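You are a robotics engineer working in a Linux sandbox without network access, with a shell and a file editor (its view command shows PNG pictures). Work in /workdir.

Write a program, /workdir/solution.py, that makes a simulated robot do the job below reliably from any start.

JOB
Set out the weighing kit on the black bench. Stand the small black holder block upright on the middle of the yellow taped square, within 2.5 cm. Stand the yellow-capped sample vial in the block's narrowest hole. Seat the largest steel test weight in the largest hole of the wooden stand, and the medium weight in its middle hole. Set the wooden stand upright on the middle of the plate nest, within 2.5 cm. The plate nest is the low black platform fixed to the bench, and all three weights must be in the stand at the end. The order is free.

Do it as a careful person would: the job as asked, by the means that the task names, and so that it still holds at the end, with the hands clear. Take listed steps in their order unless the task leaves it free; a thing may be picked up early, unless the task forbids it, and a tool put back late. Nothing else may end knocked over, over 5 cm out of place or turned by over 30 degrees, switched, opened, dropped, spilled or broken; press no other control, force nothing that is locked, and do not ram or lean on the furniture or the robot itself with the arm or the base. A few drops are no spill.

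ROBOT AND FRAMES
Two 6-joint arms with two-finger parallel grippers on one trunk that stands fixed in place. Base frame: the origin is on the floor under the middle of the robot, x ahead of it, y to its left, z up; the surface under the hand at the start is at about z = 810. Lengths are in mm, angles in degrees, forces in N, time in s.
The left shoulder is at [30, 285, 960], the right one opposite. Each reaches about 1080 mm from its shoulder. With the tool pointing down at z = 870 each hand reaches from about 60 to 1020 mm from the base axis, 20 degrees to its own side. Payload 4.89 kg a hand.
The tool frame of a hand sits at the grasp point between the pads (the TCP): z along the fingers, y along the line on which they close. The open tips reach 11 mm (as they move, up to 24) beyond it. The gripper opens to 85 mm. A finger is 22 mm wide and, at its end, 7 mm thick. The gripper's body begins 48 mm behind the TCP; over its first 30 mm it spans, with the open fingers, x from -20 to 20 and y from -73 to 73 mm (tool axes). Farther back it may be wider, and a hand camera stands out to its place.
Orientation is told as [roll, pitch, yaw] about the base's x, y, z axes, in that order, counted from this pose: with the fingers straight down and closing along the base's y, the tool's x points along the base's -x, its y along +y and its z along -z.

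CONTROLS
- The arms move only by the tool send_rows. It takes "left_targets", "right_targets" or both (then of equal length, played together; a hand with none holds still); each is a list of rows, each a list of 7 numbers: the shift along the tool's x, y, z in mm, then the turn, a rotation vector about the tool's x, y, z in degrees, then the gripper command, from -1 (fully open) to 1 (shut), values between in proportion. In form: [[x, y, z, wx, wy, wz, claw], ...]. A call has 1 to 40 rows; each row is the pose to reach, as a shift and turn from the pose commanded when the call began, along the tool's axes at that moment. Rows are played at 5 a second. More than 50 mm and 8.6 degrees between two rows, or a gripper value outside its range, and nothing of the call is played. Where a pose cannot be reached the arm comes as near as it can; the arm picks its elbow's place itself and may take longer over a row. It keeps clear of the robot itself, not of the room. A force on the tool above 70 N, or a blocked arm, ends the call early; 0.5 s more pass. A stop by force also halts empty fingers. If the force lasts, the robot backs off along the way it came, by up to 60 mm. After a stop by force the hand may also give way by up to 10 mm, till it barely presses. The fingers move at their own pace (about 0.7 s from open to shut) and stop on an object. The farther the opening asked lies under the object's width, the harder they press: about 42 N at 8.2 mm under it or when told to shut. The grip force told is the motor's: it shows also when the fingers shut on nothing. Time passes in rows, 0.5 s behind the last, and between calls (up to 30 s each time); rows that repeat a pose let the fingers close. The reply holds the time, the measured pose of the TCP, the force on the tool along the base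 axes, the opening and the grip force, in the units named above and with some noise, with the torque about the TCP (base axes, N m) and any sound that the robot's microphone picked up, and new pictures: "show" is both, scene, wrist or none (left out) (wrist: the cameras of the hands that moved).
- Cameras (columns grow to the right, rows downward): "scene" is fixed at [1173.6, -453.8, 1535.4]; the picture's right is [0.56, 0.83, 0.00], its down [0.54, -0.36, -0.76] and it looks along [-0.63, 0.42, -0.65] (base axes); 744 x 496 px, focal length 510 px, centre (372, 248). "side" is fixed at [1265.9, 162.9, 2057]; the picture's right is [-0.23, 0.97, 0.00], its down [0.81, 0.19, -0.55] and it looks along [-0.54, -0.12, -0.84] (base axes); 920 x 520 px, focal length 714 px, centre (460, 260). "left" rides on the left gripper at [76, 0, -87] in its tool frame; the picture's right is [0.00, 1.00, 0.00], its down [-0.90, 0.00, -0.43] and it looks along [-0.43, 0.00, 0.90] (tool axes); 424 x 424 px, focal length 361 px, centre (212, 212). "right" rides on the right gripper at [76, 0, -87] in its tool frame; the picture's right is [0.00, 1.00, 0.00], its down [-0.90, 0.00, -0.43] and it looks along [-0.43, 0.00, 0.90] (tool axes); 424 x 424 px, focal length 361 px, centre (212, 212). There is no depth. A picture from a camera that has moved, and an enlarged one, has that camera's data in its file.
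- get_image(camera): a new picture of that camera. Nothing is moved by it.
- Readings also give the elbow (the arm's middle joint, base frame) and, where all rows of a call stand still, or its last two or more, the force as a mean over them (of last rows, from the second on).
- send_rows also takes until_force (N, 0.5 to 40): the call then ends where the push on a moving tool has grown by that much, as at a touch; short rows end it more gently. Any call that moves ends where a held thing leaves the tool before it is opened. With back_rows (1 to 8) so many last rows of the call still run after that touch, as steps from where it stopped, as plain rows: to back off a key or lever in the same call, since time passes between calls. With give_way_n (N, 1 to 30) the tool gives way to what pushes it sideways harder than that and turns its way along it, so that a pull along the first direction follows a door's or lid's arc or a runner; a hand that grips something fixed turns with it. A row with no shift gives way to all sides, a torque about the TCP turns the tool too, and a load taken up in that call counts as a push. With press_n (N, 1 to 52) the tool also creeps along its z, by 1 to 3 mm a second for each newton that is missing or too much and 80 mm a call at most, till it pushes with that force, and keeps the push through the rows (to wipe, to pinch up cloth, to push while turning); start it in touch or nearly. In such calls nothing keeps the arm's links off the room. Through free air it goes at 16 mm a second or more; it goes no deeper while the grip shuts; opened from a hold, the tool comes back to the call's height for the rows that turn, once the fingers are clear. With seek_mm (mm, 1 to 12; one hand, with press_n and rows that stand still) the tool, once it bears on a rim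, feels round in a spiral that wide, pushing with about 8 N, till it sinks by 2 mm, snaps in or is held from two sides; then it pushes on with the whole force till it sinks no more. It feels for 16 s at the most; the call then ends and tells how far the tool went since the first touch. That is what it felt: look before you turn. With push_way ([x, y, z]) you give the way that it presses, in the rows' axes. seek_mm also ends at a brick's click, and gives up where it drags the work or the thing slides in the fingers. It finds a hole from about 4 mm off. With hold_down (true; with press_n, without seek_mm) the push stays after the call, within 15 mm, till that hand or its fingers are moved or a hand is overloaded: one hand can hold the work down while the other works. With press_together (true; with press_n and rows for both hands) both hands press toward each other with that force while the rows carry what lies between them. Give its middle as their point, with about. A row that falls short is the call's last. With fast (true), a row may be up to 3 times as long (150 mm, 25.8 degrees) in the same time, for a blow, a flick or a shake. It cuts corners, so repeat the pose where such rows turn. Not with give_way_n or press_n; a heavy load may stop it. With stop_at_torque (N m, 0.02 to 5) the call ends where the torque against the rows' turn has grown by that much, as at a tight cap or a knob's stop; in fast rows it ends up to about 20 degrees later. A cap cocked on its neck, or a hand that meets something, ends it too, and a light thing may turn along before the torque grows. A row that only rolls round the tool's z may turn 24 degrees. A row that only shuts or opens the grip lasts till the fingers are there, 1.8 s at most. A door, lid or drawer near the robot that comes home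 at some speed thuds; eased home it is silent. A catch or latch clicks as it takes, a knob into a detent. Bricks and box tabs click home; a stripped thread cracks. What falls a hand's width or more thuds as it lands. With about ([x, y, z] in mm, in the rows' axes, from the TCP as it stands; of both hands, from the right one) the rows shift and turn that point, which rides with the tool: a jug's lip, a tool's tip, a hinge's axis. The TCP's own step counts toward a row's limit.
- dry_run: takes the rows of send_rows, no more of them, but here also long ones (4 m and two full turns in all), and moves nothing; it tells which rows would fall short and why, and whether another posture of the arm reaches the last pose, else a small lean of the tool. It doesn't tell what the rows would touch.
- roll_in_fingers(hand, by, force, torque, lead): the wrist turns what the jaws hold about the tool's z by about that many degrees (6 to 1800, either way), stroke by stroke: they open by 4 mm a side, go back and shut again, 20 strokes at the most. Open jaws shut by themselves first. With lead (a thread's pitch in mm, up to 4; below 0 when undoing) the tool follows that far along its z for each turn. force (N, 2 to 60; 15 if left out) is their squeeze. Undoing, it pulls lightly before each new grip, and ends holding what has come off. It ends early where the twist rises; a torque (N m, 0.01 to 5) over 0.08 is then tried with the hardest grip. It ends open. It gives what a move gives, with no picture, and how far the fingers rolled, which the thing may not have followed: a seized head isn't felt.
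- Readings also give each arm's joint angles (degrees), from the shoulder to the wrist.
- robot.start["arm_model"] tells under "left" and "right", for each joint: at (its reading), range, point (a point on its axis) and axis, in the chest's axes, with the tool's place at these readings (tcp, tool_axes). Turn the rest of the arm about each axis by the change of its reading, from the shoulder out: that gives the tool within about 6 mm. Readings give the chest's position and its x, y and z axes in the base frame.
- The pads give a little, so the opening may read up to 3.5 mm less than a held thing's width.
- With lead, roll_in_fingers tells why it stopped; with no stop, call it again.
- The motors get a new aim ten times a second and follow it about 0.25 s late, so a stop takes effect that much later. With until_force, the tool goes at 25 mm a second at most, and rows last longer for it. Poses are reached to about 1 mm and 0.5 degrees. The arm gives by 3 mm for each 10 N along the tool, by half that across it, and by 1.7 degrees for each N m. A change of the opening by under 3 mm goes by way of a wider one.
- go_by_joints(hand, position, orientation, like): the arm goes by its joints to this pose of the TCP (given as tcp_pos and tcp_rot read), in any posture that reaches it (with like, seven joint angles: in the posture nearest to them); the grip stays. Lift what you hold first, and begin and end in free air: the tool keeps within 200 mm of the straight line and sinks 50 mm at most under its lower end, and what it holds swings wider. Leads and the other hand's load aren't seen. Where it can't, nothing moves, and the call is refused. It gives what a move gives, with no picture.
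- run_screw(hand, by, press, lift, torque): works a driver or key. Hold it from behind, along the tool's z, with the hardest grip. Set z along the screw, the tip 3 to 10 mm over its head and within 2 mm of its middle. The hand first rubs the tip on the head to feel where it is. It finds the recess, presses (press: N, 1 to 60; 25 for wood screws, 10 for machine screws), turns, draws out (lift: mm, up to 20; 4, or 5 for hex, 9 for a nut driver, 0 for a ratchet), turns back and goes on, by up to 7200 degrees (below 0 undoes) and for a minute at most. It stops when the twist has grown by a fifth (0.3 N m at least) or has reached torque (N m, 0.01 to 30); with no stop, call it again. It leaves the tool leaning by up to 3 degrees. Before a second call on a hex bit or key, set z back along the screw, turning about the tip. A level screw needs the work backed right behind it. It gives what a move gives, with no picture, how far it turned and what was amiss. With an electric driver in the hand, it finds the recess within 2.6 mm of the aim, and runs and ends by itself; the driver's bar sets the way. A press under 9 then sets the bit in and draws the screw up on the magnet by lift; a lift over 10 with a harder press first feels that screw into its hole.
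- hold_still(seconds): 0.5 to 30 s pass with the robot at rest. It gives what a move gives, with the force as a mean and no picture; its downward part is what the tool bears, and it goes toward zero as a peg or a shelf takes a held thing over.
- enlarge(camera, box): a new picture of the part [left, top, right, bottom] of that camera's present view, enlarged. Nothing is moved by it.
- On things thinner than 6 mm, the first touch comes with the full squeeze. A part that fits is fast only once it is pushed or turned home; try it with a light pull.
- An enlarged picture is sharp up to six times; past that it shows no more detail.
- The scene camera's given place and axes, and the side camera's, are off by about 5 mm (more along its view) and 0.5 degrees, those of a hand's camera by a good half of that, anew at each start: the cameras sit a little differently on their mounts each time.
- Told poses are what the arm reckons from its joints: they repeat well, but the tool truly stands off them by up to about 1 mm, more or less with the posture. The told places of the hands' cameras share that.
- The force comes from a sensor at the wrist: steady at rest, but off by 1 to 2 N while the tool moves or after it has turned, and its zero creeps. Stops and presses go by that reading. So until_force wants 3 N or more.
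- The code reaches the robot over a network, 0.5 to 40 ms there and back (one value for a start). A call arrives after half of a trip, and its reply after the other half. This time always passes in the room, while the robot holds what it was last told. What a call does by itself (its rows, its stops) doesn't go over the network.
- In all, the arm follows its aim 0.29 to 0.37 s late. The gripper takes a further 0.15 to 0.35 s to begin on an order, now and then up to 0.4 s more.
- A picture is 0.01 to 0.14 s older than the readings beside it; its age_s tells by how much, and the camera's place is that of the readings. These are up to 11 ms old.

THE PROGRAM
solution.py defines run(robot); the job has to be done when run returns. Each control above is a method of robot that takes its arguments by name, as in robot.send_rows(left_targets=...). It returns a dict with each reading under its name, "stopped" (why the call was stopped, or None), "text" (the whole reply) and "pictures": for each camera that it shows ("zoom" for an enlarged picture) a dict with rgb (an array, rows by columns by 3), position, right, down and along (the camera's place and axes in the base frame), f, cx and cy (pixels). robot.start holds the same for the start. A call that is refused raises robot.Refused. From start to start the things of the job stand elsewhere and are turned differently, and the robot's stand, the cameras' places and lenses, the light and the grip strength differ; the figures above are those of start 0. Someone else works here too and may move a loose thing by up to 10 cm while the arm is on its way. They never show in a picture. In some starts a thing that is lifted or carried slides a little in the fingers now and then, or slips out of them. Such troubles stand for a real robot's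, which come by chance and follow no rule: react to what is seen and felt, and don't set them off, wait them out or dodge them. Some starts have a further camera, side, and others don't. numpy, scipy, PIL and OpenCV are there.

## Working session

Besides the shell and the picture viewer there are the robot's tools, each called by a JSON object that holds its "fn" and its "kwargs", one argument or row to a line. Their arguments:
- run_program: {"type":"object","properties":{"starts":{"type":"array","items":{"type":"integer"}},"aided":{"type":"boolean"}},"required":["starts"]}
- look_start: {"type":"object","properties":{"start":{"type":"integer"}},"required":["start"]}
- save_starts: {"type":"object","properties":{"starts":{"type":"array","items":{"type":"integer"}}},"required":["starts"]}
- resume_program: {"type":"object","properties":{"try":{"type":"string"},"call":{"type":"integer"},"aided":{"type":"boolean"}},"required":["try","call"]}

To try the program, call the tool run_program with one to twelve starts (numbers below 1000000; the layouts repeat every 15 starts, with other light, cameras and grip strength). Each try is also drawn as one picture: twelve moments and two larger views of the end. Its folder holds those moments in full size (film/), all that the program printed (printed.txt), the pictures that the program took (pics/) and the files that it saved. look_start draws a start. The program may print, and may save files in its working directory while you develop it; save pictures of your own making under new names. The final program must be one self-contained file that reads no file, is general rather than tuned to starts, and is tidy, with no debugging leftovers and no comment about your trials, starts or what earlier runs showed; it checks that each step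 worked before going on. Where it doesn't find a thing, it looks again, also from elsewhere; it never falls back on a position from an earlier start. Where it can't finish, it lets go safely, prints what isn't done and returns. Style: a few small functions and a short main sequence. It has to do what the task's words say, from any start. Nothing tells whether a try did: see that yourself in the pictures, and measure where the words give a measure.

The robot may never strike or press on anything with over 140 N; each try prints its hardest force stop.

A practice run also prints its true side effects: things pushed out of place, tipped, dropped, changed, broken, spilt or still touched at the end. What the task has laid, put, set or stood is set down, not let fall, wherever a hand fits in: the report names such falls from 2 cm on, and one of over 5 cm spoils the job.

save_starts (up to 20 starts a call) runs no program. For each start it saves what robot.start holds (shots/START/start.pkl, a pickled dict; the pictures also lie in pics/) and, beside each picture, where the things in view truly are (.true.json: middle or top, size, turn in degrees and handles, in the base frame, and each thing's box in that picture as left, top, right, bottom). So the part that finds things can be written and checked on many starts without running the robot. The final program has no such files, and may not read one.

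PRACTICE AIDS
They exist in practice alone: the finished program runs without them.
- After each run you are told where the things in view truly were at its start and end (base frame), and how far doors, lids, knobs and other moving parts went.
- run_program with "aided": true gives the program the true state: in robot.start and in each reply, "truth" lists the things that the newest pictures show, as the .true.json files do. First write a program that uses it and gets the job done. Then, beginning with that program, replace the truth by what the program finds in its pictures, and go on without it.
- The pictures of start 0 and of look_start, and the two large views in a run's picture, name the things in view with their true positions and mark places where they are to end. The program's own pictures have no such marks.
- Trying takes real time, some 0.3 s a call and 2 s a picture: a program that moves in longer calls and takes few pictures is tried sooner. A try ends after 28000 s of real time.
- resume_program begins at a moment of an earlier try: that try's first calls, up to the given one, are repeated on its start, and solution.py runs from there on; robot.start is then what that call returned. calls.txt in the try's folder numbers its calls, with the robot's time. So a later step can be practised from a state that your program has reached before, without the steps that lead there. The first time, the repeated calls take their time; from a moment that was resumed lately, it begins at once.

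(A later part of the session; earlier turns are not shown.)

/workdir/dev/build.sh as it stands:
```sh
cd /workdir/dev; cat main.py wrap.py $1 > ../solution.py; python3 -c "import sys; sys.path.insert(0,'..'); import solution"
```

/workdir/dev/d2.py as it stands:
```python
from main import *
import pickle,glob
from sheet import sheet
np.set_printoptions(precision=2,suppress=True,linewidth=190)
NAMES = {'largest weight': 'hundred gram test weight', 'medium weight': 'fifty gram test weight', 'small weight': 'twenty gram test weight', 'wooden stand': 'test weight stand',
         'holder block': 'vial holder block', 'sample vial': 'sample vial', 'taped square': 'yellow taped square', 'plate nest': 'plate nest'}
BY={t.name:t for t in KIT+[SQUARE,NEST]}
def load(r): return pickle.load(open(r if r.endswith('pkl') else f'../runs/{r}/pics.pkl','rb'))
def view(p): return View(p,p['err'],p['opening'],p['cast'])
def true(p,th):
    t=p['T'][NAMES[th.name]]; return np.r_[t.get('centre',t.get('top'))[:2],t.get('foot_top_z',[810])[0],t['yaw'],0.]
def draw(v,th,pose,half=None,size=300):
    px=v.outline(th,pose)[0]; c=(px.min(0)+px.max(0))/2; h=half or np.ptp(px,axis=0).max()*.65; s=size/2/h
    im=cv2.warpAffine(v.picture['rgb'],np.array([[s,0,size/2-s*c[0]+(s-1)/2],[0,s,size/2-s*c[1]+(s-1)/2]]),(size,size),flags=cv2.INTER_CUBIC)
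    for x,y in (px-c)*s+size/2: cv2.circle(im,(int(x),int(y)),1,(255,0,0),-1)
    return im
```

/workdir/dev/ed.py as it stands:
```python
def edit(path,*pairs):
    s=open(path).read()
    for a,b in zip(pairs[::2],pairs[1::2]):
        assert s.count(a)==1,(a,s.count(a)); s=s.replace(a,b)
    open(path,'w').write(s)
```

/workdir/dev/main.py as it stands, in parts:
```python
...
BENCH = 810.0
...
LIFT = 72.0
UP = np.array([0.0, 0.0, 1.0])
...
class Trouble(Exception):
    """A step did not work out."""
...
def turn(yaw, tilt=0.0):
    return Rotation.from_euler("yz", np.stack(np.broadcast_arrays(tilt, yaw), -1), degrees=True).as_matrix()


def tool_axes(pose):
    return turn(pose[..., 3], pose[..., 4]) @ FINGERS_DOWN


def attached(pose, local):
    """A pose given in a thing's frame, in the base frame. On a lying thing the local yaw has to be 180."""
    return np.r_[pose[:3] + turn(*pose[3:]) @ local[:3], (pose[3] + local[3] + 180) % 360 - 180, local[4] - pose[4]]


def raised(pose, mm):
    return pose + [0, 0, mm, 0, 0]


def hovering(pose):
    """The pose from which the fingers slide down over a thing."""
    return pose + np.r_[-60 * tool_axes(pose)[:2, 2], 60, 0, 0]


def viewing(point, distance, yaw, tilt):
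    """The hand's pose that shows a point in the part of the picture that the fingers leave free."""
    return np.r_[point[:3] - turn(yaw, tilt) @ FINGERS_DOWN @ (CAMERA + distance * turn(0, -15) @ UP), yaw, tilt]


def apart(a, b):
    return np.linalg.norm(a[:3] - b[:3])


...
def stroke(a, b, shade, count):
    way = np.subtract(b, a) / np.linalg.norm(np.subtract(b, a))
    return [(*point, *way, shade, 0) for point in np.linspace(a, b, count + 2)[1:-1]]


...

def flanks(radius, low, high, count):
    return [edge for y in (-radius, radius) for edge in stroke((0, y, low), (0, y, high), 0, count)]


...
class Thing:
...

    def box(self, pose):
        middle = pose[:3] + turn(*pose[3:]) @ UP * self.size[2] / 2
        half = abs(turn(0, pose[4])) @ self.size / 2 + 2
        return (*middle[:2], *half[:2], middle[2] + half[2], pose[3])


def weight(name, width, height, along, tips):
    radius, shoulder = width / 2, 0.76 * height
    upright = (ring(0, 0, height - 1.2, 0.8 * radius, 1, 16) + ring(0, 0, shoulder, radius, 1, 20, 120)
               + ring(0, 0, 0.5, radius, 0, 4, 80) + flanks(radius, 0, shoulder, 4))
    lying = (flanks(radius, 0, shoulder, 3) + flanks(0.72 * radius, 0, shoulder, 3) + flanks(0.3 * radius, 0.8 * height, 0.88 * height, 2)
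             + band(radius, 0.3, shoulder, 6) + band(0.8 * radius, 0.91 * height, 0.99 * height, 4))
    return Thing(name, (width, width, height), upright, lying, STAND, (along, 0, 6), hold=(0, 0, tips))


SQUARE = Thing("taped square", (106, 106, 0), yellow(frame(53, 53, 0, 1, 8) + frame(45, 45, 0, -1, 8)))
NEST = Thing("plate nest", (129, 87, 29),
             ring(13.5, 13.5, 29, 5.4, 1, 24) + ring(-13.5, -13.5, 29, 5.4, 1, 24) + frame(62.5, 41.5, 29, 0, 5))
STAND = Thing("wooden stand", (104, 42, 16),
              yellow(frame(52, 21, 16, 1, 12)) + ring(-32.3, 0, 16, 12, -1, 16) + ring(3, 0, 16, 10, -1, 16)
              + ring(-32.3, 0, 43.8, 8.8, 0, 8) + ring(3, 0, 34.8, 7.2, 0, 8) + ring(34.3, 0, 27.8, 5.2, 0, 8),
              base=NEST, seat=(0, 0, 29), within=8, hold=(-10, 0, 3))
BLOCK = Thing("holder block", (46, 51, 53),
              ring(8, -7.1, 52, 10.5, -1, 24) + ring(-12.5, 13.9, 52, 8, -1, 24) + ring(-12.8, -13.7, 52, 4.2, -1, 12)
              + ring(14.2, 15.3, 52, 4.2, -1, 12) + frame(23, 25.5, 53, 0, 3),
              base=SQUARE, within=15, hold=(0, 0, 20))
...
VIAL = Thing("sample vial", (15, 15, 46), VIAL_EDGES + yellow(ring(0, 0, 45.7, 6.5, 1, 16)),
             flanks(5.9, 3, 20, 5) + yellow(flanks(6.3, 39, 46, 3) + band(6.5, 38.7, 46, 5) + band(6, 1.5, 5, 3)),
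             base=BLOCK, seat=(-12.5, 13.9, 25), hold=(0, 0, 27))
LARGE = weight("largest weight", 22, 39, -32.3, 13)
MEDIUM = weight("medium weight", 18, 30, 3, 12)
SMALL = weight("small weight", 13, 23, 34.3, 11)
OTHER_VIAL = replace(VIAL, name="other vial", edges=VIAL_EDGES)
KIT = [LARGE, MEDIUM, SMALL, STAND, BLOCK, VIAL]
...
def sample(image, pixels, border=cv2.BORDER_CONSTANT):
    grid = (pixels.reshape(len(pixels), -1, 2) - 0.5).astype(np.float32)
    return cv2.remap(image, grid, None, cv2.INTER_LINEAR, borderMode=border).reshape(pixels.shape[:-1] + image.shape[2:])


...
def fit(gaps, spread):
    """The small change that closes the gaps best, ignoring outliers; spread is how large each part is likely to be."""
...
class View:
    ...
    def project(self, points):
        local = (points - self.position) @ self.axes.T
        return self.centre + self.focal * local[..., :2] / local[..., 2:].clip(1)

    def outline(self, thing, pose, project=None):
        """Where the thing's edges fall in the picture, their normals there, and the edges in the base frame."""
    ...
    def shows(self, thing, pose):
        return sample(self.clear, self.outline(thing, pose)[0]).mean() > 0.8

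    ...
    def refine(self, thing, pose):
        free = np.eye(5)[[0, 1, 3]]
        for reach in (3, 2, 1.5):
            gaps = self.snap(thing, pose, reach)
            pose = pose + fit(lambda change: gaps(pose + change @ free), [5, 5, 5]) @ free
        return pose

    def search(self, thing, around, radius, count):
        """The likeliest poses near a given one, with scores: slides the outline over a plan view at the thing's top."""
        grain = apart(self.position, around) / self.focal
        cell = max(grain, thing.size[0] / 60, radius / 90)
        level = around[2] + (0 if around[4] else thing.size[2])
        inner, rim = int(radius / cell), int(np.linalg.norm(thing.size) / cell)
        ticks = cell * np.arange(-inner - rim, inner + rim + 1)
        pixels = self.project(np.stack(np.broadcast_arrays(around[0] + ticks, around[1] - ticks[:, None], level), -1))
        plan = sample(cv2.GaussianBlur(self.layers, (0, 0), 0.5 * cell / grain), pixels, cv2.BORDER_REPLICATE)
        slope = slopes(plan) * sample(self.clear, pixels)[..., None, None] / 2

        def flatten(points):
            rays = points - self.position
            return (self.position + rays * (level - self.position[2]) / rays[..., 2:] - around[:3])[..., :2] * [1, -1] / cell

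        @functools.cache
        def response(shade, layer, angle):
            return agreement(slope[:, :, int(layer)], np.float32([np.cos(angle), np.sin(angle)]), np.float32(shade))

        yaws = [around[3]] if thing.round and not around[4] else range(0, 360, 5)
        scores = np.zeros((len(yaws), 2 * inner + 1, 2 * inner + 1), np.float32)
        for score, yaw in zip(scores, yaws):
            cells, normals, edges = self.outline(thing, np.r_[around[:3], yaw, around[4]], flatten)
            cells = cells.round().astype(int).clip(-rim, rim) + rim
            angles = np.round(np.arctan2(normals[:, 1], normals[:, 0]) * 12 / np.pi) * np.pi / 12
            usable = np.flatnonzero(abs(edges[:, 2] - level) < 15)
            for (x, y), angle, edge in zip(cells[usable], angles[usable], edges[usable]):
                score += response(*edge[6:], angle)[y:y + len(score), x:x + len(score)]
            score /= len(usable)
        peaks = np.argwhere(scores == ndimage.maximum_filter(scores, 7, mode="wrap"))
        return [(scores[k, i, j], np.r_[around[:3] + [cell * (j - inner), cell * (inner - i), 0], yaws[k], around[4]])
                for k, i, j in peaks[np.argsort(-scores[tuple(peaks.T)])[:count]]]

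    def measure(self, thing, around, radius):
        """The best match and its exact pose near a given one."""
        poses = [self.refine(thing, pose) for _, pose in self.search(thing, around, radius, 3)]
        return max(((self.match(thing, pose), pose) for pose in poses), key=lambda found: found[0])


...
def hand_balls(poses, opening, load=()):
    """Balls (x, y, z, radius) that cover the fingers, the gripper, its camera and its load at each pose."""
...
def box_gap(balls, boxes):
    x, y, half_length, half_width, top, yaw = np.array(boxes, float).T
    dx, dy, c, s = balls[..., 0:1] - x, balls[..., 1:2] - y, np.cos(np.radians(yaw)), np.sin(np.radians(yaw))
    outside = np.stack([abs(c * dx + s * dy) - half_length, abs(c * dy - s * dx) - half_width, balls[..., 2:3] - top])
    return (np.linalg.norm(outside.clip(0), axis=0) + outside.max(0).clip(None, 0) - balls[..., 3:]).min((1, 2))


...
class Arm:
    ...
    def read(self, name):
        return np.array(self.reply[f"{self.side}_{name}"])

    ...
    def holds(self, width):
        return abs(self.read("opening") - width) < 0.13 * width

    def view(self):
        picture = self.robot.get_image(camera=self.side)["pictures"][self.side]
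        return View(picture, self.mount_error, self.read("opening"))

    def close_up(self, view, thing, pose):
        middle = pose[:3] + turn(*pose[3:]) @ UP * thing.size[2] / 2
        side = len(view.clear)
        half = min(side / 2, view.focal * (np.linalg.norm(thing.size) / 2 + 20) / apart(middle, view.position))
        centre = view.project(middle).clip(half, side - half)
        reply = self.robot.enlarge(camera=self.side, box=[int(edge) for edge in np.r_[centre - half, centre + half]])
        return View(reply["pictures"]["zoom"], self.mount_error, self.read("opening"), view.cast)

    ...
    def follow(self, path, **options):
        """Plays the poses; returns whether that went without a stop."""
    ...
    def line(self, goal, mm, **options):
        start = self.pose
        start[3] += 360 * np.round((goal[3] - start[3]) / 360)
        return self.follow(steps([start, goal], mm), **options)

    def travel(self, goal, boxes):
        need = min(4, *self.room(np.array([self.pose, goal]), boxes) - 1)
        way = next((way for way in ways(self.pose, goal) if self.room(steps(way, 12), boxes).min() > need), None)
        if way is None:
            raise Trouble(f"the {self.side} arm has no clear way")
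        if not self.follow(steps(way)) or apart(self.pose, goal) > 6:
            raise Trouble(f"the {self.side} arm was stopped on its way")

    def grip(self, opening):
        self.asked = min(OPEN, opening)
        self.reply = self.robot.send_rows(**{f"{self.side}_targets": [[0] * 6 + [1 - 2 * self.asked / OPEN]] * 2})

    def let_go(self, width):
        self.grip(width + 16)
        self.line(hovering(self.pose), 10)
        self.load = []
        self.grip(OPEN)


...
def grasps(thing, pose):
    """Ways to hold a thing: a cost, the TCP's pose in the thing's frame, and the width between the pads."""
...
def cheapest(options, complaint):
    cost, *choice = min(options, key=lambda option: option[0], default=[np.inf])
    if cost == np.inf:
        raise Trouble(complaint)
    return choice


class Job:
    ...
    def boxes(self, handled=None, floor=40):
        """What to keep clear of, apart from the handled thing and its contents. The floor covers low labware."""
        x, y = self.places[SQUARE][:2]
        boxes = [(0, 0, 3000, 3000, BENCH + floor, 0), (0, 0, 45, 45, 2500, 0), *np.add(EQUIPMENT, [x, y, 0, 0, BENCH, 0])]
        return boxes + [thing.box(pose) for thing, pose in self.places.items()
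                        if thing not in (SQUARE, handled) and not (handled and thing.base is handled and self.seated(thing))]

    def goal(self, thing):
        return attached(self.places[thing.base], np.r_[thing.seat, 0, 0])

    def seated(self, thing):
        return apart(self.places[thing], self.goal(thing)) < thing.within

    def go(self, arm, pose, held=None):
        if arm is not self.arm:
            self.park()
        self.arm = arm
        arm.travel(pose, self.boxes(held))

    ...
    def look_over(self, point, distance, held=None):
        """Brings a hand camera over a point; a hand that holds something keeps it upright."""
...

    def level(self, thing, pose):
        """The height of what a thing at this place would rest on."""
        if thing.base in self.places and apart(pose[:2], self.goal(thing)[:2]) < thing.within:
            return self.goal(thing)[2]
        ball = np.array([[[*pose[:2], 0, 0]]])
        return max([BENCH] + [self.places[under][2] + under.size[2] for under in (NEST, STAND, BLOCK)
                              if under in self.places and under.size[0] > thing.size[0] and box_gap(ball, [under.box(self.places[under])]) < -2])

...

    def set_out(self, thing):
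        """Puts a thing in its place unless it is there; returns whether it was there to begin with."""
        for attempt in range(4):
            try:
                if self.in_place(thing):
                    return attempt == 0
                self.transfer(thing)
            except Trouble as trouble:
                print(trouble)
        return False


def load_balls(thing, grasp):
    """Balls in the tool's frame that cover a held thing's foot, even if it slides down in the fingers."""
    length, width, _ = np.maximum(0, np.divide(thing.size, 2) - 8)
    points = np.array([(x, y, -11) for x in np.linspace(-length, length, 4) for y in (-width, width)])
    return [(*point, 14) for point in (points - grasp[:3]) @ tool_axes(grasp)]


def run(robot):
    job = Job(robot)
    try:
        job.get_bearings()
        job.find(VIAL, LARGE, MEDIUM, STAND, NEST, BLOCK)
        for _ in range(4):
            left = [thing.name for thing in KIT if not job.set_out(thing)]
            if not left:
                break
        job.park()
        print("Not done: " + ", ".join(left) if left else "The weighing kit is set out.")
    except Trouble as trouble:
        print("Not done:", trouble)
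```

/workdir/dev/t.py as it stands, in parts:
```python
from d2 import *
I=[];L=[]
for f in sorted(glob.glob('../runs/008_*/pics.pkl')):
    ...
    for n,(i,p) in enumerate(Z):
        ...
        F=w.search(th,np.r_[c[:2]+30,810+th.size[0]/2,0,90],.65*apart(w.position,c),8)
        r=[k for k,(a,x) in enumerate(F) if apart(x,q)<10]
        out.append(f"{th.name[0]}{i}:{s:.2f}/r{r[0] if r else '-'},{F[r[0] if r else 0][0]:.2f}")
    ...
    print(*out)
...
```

View /workdir/dev/a.png

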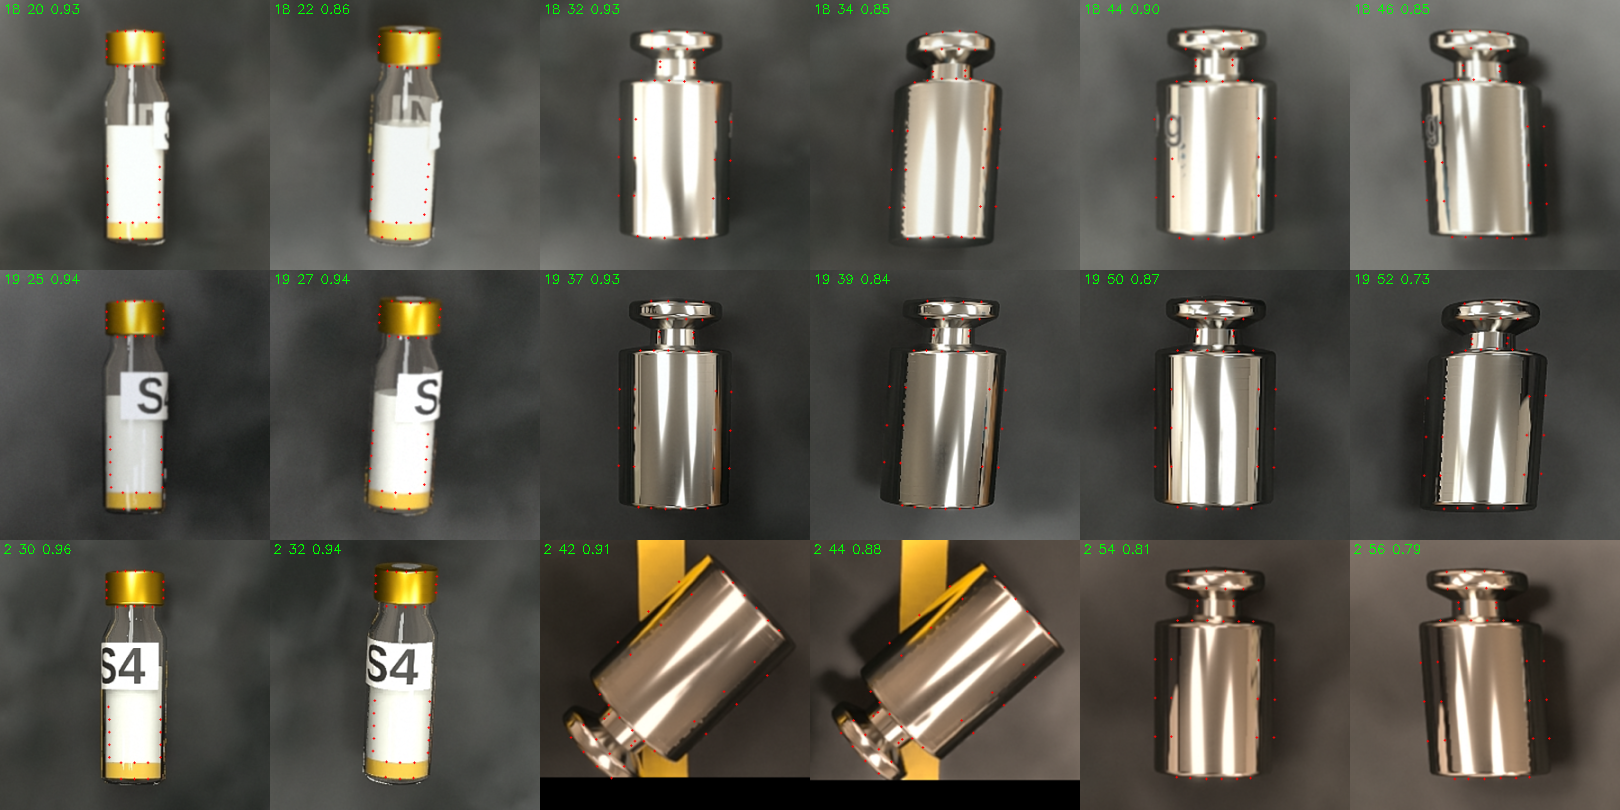

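```bash
cd /workdir/dev; python3 - <<'E'
from ed import edit
edit('main.py','''flanks(0.72 * radius, 0, shoulder, 3) +''','''flanks(0.76 * radius, 0, shoulder, 6, 1) +''',
'''def flanks(radius, low, high, count):
    return [edge for y in (-radius, radius) for edge in stroke((0, y, low), (0, y, high), 0, count)]''','''def flanks(radius, low, high, count, shade=0):
    return stroke((0, radius, low), (0, radius, high), shade, count) + stroke((0, -radius, high), (0, -radius, low), shade, count)''',
'''        middle = pose[:3] + turn(*pose[3:]) @ UP * self.size[2] / 2
        half = abs(turn(0, pose[4])) @ self.size / 2 + 2
''','''        middle, half = self.middle(pose), abs(turn(0, pose[4])) @ self.size / 2 + 2
''','''    def box(self, pose):''','''    def middle(self, pose):
        return pose[:3] + turn(*pose[3:]) @ UP * self.size[2] / 2

    def pose(self, middle, yaw, tilt):
        return np.r_[middle - turn(yaw, tilt) @ UP * self.size[2] / 2, yaw, tilt]

    def resting(self, place, level, lying=False):
        """The pose in which it stands or lies on a level, with its middle over a place."""
        return self.pose(np.r_[place[:2], level + self.size[0 if lying else 2] / 2], 0, 90 * lying)

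    def box(self, pose):''',
'''        middle = pose[:3] + turn(*pose[3:]) @ UP * thing.size[2] / 2
        side = len(view.clear)
''','''        middle, side = thing.middle(pose), len(view.clear)
''','''        yaws = [around[3]] if thing.round and not around[4] else range(0, 360, 5)
        scores = np.zeros((len(yaws), 2 * inner + 1, 2 * inner + 1), np.float32)
        for score, yaw in zip(scores, yaws):
            cells, normals, edges = self.outline(thing, np.r_[around[:3], yaw, around[4]], flatten)
''','''        yaws = [0] if thing.round and not around[4] else range(0, 360, 5)
        poses = [thing.pose(middle, yaw, around[4]) for yaw in yaws]
        scores = np.zeros((len(poses), 2 * inner + 1, 2 * inner + 1), np.float32)
        for score, pose in zip(scores, poses):
            cells, normals, edges = self.outline(thing, pose, flatten)
''','''np.r_[around[:3] + [cell * (j - inner), cell * (inner - i), 0], yaws[k], around[4]])''','''poses[k] + [cell * (j - inner), cell * (inner - i), 0, 0, 0])''',
'''        grain = apart(self.position, around) / self.focal
''','''        middle, grain = thing.middle(around), apart(self.position, around) / self.focal
''','around[0] + ticks, around[1] - ticks','middle[0] + ticks, middle[1] - ticks','rays[..., 2:] - around[:3])','rays[..., 2:] - middle)',
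'''        free = np.eye(5)[[0, 1, 3]]
''','''        free = np.eye(5)[[0, 1] if thing.round and not pose[4] else [0, 1, 3]]
''','[5, 5, 5]) @ free','[5] * len(free)) @ free')
edit('t.py','apart(x,q)<10','apart(th.middle(x),th.middle(q))<12')
E
python3 t.py
```

```text
s18:0.69/r0,0.62 s20:0.93/r0,0.82 s22:0.86/r0,0.78 s24:0.96/r0,0.52 s26:0.94/r0,0.58 l30:0.66/r1,0.37 l32:0.94/r0,0.57 l34:0.89/r0,0.59 l36:0.85/r4,0.40 l38:0.86/r0,0.51 m42:0.73/r1,0.42 m44:0.88/r0,0.53 m46:0.74/r0,0.44 m48:0.75/r0,0.50 m50:0.77/r-,0.45
s23:0.69/r0,0.58 s25:0.94/r0,0.67 s27:0.94/r0,0.71 s29:0.62/r0,0.37 s31:0.91/r0,0.61 l35:0.68/r0,0.36 l37:0.94/r0,0.55 l39:0.83/r0,0.43 l41:0.88/r0,0.42 l43:0.77/r0,0.41 m48:0.70/r3,0.43 m50:0.89/r0,0.54 m52:0.74/r0,0.51 m54:0.78/r3,0.45 m56:0.77/r2,0.42
s28:0.80/r0,0.66 s30:0.96/r0,0.74 s32:0.94/r0,0.72 s34:0.61/r1,0.41 s36:0.94/r0,0.55 l40:0.28/r-,0.44 l42:0.33/r0,0.44 l44:0.33/r-,0.44 l46:0.33/r3,0.38 l48:0.35/r-,0.41 m52:0.68/r0,0.56 m54:0.85/r0,0.47 m56:0.81/r0,0.39 m58:0.90/r0,0.48 m60:0.81/r5,0.38
178 0.41; 179 0.29; 180 0.34; 181 0.34; 182 0.24; 186 0.23; 187 0.29; 189 0.16; 192 0.24; 193 0.50; 195 0.70; 209 0.43; 210 0.41; 211 0.40; 212 0.41; 213 0.32; 215 0.26; 217 0.63; 219 0.71; 259 0.29; 
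```

```bash
cd /workdir/dev; python3 - <<'E'
from ed import edit
edit('main.py','cell = max(grain, thing.size[0] / 60, radius / 90)','cell = max(grain, thing.size[0] / 60, radius / (140 if around[4] else 90))',
'''    def travel(self, goal, boxes):''','''    def feel(self, *legs):
        """Goes along the legs (goal, step in mm) until something is touched; returns whether nothing was."""
        return all(self.line(goal, mm, until_force=4.5) for goal, mm in legs)

    def travel(self, goal, boxes):''')
s=open('main.py').read()
s=s[:s.index('    def level(self, thing, pose):')]+'''    def level(self, thing, place):
        """The height of what a thing would rest on at a place."""
        if thing.base in self.places and apart(place[:2], self.goal(thing)[:2]) < thing.within:
            return self.goal(thing)[2]
        ball = np.array([[[*place[:2], 0, 0]]])
        return max([BENCH] + [pose[2] + under.size[2] for under, pose in self.places.items()
                              if not under.round and under.size[0] > thing.size[0] and box_gap(ball, [under.box(pose)]) < -2])

    def note(self, thing, pose):
        """Remembers a thing's new place; what is seated in it goes along."""
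        contents = self.contents(thing)
        self.places[thing] = pose
        self.places.update({other: self.goal(other) for other in contents})

    def examine(self, close, thing, guess):
        """The best match and pose of a thing near a guess in a close-up, at the height that its place calls for."""
        score, pose = close.measure(thing, guess, 16)
        middle = thing.middle(pose)
        resting = thing.resting(middle, self.level(thing, middle), lying=bool(pose[4]))
        return (score, pose) if abs(resting[2] - pose[2]) < 1 else close.measure(thing, resting, 20)

    def guesses(self, thing, view, around):
        """Where a thing may be in a view: its last place, then the likeliest ones, upright and toppled."""
        radius = 0.65 * apart(view.position, around)
        if thing in self.places:
            yield self.places[thing]
        upright = view.search(thing, thing.resting(around, BENCH), radius, 5 if thing.round else 2)
        yield from (pose for score, pose in upright if score > 0.42)
        if thing.round and thing in self.places:
            yield from (pose for score, pose in view.search(thing, thing.resting(around, BENCH, True), radius, 4) if score > 0.38)

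    def spot(self, thing, view, around):
        """Tries each guess in a close-up, and notes the first that fits the thing better than any look-alike."""
        rivals = {LARGE, MEDIUM, SMALL, OTHER_VIAL} - {thing} if thing.base is STAND else ()
        for guess in self.guesses(thing, view, around):
            if view.shows(thing, guess):
                close = self.arm.close_up(view, thing, guess)
                score, pose = self.examine(close, thing, guess)
                sure = 0.4 if pose[2] > BENCH + 1 and not pose[4] else 0.58
                if score > sure and all(self.examine(close, rival, pose)[0] < score for rival in rivals):
                    self.note(thing, pose)
                    self.views[thing] = view
                    return True
        return False

    def sweep(self, things, held=None):
        """Goes over the bench, and once more from nearer if need be; returns the things that it did not find."""
        for distance, xs, ys in ((420, (-190, 40, 260, 470), (220, 0, -220)), (300, (-260, -70, 140, 360, 560), range(-400, 401, 200))):
            for point in (self.places[SQUARE][:3] + [x, y, 0] for i, x in enumerate(xs) for y in ys[::(-1) ** i]):
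                if things and self.look_over(point, distance, held):
                    view = self.arm.view()
                    things = [thing for thing in things if not self.spot(thing, view, point)]
        return things

    def find(self, thing, held=None):
        """Looks for a thing from here, then from above its last place, then all over the bench."""
        if thing in self.places:
            place, view = self.places[thing], self.arm.view()
            if view.shows(thing, place) and self.spot(thing, view, place):
                return
            if any(self.look_over(place, distance, held) and self.spot(thing, self.arm.view(), place) for distance in (250, 350)):
                return
        if self.sweep([thing], held):
            raise Trouble(f"the {thing.name} was not found")

    def in_place(self, thing):
        """Looks afresh whether a thing is where it belongs."""
        if thing.base not in self.places:
            self.find(thing.base)
        self.places.setdefault(thing, self.goal(thing))
        if thing.base in KIT and self.seated(thing):
            self.find(thing.base)
        self.find(thing)
        return self.seated(thing)

    def tightness(self, arm, pose, width, thing, view):
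        """A cost for how little room the open hand has at a pose; inf where it doesn't fit."""
        room = arm.room(np.array([pose, hovering(pose), raised(pose, LIFT + thing.depth)]), self.boxes(thing, 0), width + 22).min()
        if room < 0:
            return np.inf
        balls = hand_balls(pose[None], width + 22)[0]
        clutter = sample(view.busy, view.project(np.c_[balls[:, :2], np.full(len(balls), BENCH + 18)]))
        return 15 * clutter @ (balls[:, 2] - balls[:, 3] < BENCH + 52) - 2 * min(room, 20)

    def releases(self, arm, thing, grasp, width):
        """The hand's poses that put a thing, so held, into its place, each with a cost."""
        turns = range(0, 360, 180 if STAND in (thing, thing.base) else 15)
        poses = [attached(self.goal(thing) + [0, 0, 0, yaw - grasp[3], 0], grasp) for yaw in turns]
        return [(self.tightness(arm, raised(pose, 5), width, thing, self.views[thing.base]), pose) for pose in poses]

    def plan(self, thing):
        """The arm, grasp and width that suit both taking the thing and putting it down."""
        place, putting, options = self.places[thing], {}, []
        for arm, (cost, grasp, width) in itertools.product(self.arms, grasps(thing, place)):
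            pose, kind = attached(place, grasp), (arm, grasp[4])
            cost += self.tightness(arm, pose, width, thing, self.views[thing]) + 0.2 * abs(pose[3]) + 0.03 * apart(pose, arm.rest)
            if cost < np.inf and not place[4] and kind not in putting:
                putting[kind] = min(cost for cost, _ in self.releases(arm, thing, grasp, width))
            options.append((cost + putting.get(kind, 0), arm, grasp, width))
        return cheapest(options, f"no room to take the {thing.name}")

    def stays(self, thing, held=None):
        """Looks at a thing again; returns whether it is, seen from here, where it was before."""
        before, eye = self.places[thing], self.arm.pose
        self.find(thing, held)
        now = self.places[thing]
        return apart(eye, self.arm.pose) < 3 and apart(before, now) < 5 and np.allclose(turn(*before[3:]), turn(*now[3:]), atol=0.1)

    def approach(self, thing):
        """Brings a hand over a thing, anew if the thing has been moved meanwhile."""
        for _ in range(5):
            arm, grasp, width = self.plan(thing)
            place = self.places[thing]
            pose = attached(place, grasp)
            self.go(arm, viewing(thing.middle(place), 220, pose[3], 0) if place[4] else hovering(pose))
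            if self.stays(thing):
                return grasp, width
        raise Trouble(f"the {thing.name} does not keep its place")

    def take(self, thing, grasp, width):
        arm, pose = self.arm, attached(self.places[thing], grasp)
        self.go(arm, hovering(pose))
        arm.grip(width + (34 if thing is BLOCK else 22))
        if not arm.feel((0.9 * pose + 0.1 * hovering(pose), 5), (pose, 3)):
            raise Trouble(f"the fingers met something on their way to the {thing.name}")
        arm.grip(width - 9)
        if not (arm.holds(width) and arm.line(raised(pose, LIFT), 8) and arm.holds(width)):
            raise Trouble(f"the {thing.name} is not in the fingers")
        arm.load = load_balls(thing, grasp)

    def aim(self, thing, grasp, width):
        """The pose for putting the held thing into its place; a loose base is looked at again on the way."""
        arm, base, steady = self.arm, thing.base, thing.base not in KIT
        for _ in range(5):
            options = [(cost + 0.3 * abs(pose[3] - arm.pose[3]), pose) for cost, pose in self.releases(arm, thing, grasp, width)]
            pose, = cheapest(options, f"no room to put down the {thing.name}")
            if steady:
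                return pose
            self.go(arm, viewing(raised(self.places[base], base.size[2]), 215, *pose[3:]), thing)
            steady = self.stays(base, held=thing)
        raise Trouble(f"the {base.name} does not keep its place")

    def lower(self, thing, pose, width, depth=0):
        """Lowers the held thing until it bears; on the rim of a hole it feels its way in."""
        arm = self.arm
        self.go(arm, raised(pose, LIFT + depth), thing)
        arm.feel((raised(pose, depth + 8), 5), (raised(pose, depth + 3), 2), (raised(pose, -5), 1.5))
        if depth and arm.holds(width) and arm.pose[2] - pose[2] > 0.6 * depth:
            arm.follow(np.array([arm.pose] * 3), press_n=4, seek_mm=3, push_way=(-UP @ tool_axes(pose)).tolist())
            if arm.holds(width) and arm.pose[2] - pose[2] > 0.8 * depth:
                raise Trouble(f"the {thing.name} did not go into its hole")

    def transfer(self, thing):
        """Takes a thing to its place. One that has toppled, or that can't be placed, is stood where it was taken."""
        grasp, width = self.approach(thing)
        arm, place = self.arm, self.places[thing]
        middle = thing.middle(place)
        home = attached(np.r_[middle[:2], self.level(thing, middle), place[3], 0], grasp)
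        try:
            self.take(thing, grasp, width)
            if place[4]:
                self.lower(thing, home, width)
            else:
                self.lower(thing, self.aim(thing, grasp, width), width, thing.depth)
        except Trouble:
            if arm.holds(width):
                self.lower(thing, home, width)
            raise
        finally:
            yaw = arm.pose[3] - grasp[3]
            foot = arm.pose[:3] - turn(yaw) @ grasp[:3] if arm.load else middle
            self.note(thing, np.r_[foot[:2], self.level(thing, foot), yaw, 0])
            arm.let_go(width)

'''+s[s.index('    def set_out(self, thing):'):]
open('main.py','w').write(s)
edit('main.py','job.find(VIAL, LARGE, MEDIUM, STAND, NEST, BLOCK)','job.sweep([STAND, NEST, BLOCK, VIAL, LARGE, MEDIUM])',
'''        return boxes + [thing.box(pose) for thing, pose in self.places.items()
                        if thing not in (SQUARE, handled) and not (handled and thing.base is handled and self.seated(thing))]
''','''        apart_from = [SQUARE, handled, *self.contents(handled)]
        return boxes + [thing.box(pose) for thing, pose in self.places.items() if thing not in apart_from]
''','''    def go(self, arm, pose, held=None):''','''    def contents(self, base):
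        return [thing for thing in KIT if thing.base is base and {thing, base} <= self.places.keys() and self.seated(thing)]

    def go(self, arm, pose, held=None):''')
E
sh build.sh; cat > log.sh <<'E'
# brief log of a run
grep -v "  pic \|  grip \|CAL\|stop: stopped in row .*force on the tool changed" /workdir/runs/$1/printed.txt | tr -s ' ' | sed 's/ weight//; s/wooden //; s/holder //; s/sample //; s/\[ /[/g; s/ \]/]/g; s/; the commanded.*//' | cut -c1-${2:-150}
E
```

```text
(no output)
```

{"fn": "run_program", "kwargs": {
  "starts": [0,5],
  "aided": true
}}

```text
start 0: the program ran to its end; ended at 584 s after 432 calls; force stops 0; side effects: none; picture: runs/009_start0/film.png
truly, at the start (base frame, mm): vial holder block middle [918.0, -108.0, 836.0], turned 175.0 degrees; yellow taped square top [492.0, -60.0, 810.0], turned -90.0 degrees; sample vial middle [503.0, -148.0, 833.0], turned -125.0 degrees; holder block narrow hole top [929.0, -123.0, 835.0], turned 175.0 degrees; hundred gram test weight middle [427.0, -66.0, 829.0], turned 64.0 degrees; 100 gram hole of the stand top [244.0, 50.0, 816.0], turned -90.0 degrees; fifty gram test weight middle [266.0, 254.0, 825.0], turned -52.0 degrees; 50 gram hole of the stand top [244.0, 15.0, 816.0], turned -90.0 degrees; test weight stand middle [244.0, 18.0, 818.0], turned -90.0 degrees; plate nest top [734.0, 104.0, 839.0], turned -90.0 degrees; sample vial middle [400.0, 270.0, 836.0], turned -71.0 degrees; sample vial middle [400.0, 310.0, 836.0], turned -102.0 degrees; vial rack middle [370.0, 260.0, 824.0], turned -90.0 degrees; microplate lid middle [357.0, 90.0, 823.0], turned -90.0 degrees; microplate middle [357.0, 90.0, 817.0], turned -90.0 degrees; sample vial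 middle [340.0, 310.0, 836.0], turned -104.0 degrees
truly, at the end (base frame, mm): vial holder block middle [493.0, -59.0, 836.0], turned 179.0 degrees; yellow taped square top [492.0, -60.0, 810.0], turned -90.0 degrees; sample vial middle [506.0, -73.0, 858.0], turned 123.0 degrees; holder block narrow hole top [506.0, -73.0, 835.0], turned 179.0 degrees; hundred gram test weight middle [738.0, 135.0, 864.0], turned -147.0 degrees; 100 gram hole of the stand top [737.0, 134.0, 845.0], turned -90.0 degrees; fifty gram test weight middle [738.0, 100.0, 860.0], turned -145.0 degrees; 50 gram hole of the stand top [737.0, 99.0, 845.0], turned -90.0 degrees; test weight stand middle [737.0, 102.0, 847.0], turned -90.0 degrees; plate nest top [734.0, 104.0, 839.0], turned -90.0 degrees
truly, parts that move: front clamp jaw slides from -1 (shut) to 3 (open) mm: -1.1 at the start, -1.1 to -1.1 on the way, -1.1 at the end; rear clamp jaw slides from -1 (shut) to 3 (open) mm: -1.1 at the start, -1.1 to -1.1 on the way, -1.1 at the end; emergency stop slides from 0 (shut) to 6 (open) mm: 0 at the start, 0 to 0 on the way, 0 at the end

start 5: the program ran to its end; ended at 572 s after 600 calls; force stops 0; side effects: none; picture: runs/009_start5/film.png
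truly, at the start (base frame, mm): vial holder block middle [1027.0, 44.0, 836.0], turned 147.0 degrees; yellow taped square top [492.0, 190.0, 810.0], turned -90.0 degrees; sample vial middle [498.0, -83.0, 833.0], turned -51.0 degrees; holder block narrow hole top [1030.0, 26.0, 835.0], turned 147.0 degrees; hundred gram test weight middle [497.0, -20.0, 829.0], turned -157.0 degrees; 100 gram hole of the stand top [368.0, 180.0, 816.0], turned -90.0 degrees; fifty gram test weight middle [329.0, 228.0, 825.0], turned -17.0 degrees; 50 gram hole of the stand top [368.0, 145.0, 816.0], turned -90.0 degrees; test weight stand middle [368.0, 148.0, 818.0], turned -90.0 degrees; plate nest top [735.0, 353.0, 839.0], turned -90.0 degrees; microplate lid middle [492.0, 314.0, 823.0], turned -90.0 degrees; sample vial middle [535.0, 494.0, 836.0], turned -71.0 degrees; vial rack middle [505.0, 484.0, 824.0], turned -90.0 degrees; microplate middle [492.0, 314.0, 817.0], turned -90.0 degrees; sample vial middle [475.0, 534.0, 836.0], turned -104.0 degrees; sample vial middle [535.0, 534.0, 836.0], turned -102.0 degrees
truly, at the end (base frame, mm): vial holder block middle [1027.0, 44.0, 836.0], turned 147.0 degrees; yellow taped square top [492.0, 190.0, 810.0], turned -90.0 degrees; sample vial middle [356.0, 156.0, 849.0], turned -48.0 degrees; holder block narrow hole top [1030.0, 26.0, 835.0], turned 147.0 degrees; hundred gram test weight middle [497.0, -20.0, 829.0], turned -157.0 degrees; 100 gram hole of the stand top [368.0, 180.0, 816.0], turned -90.0 degrees; fifty gram test weight middle [329.0, 228.0, 825.0], turned -17.0 degrees; 50 gram hole of the stand top [368.0, 145.0, 816.0], turned -90.0 degrees; test weight stand middle [368.0, 148.0, 818.0], turned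 -90.0 degrees; plate nest top [735.0, 353.0, 839.0], turned -90.0 degrees; twenty gram test weight middle [368.0, 114.0, 827.0], turned -90.0 degrees; microplate lid middle [492.0, 314.0, 823.0], turned -90.0 degrees; microplate middle [492.0, 314.0, 817.0], turned -90.0 degrees; vial rack middle [505.0, 484.0, 824.0], turned -90.0 degrees; sample vial middle [535.0, 494.0, 836.0], turned -71.0 degrees; sample vial middle [475.0, 534.0, 836.0], turned -104.0 degrees
truly, parts that move: front clamp jaw slides from -1 (shut) to 3 (open) mm: -1.1 at the start, -1.1 to -1.1 on the way, -1.1 at the end; rear clamp jaw slides from -1 (shut) to 3 (open) mm: -1.1 at the start, -1.1 to -1.1 on the way, -1.1 at the end
```

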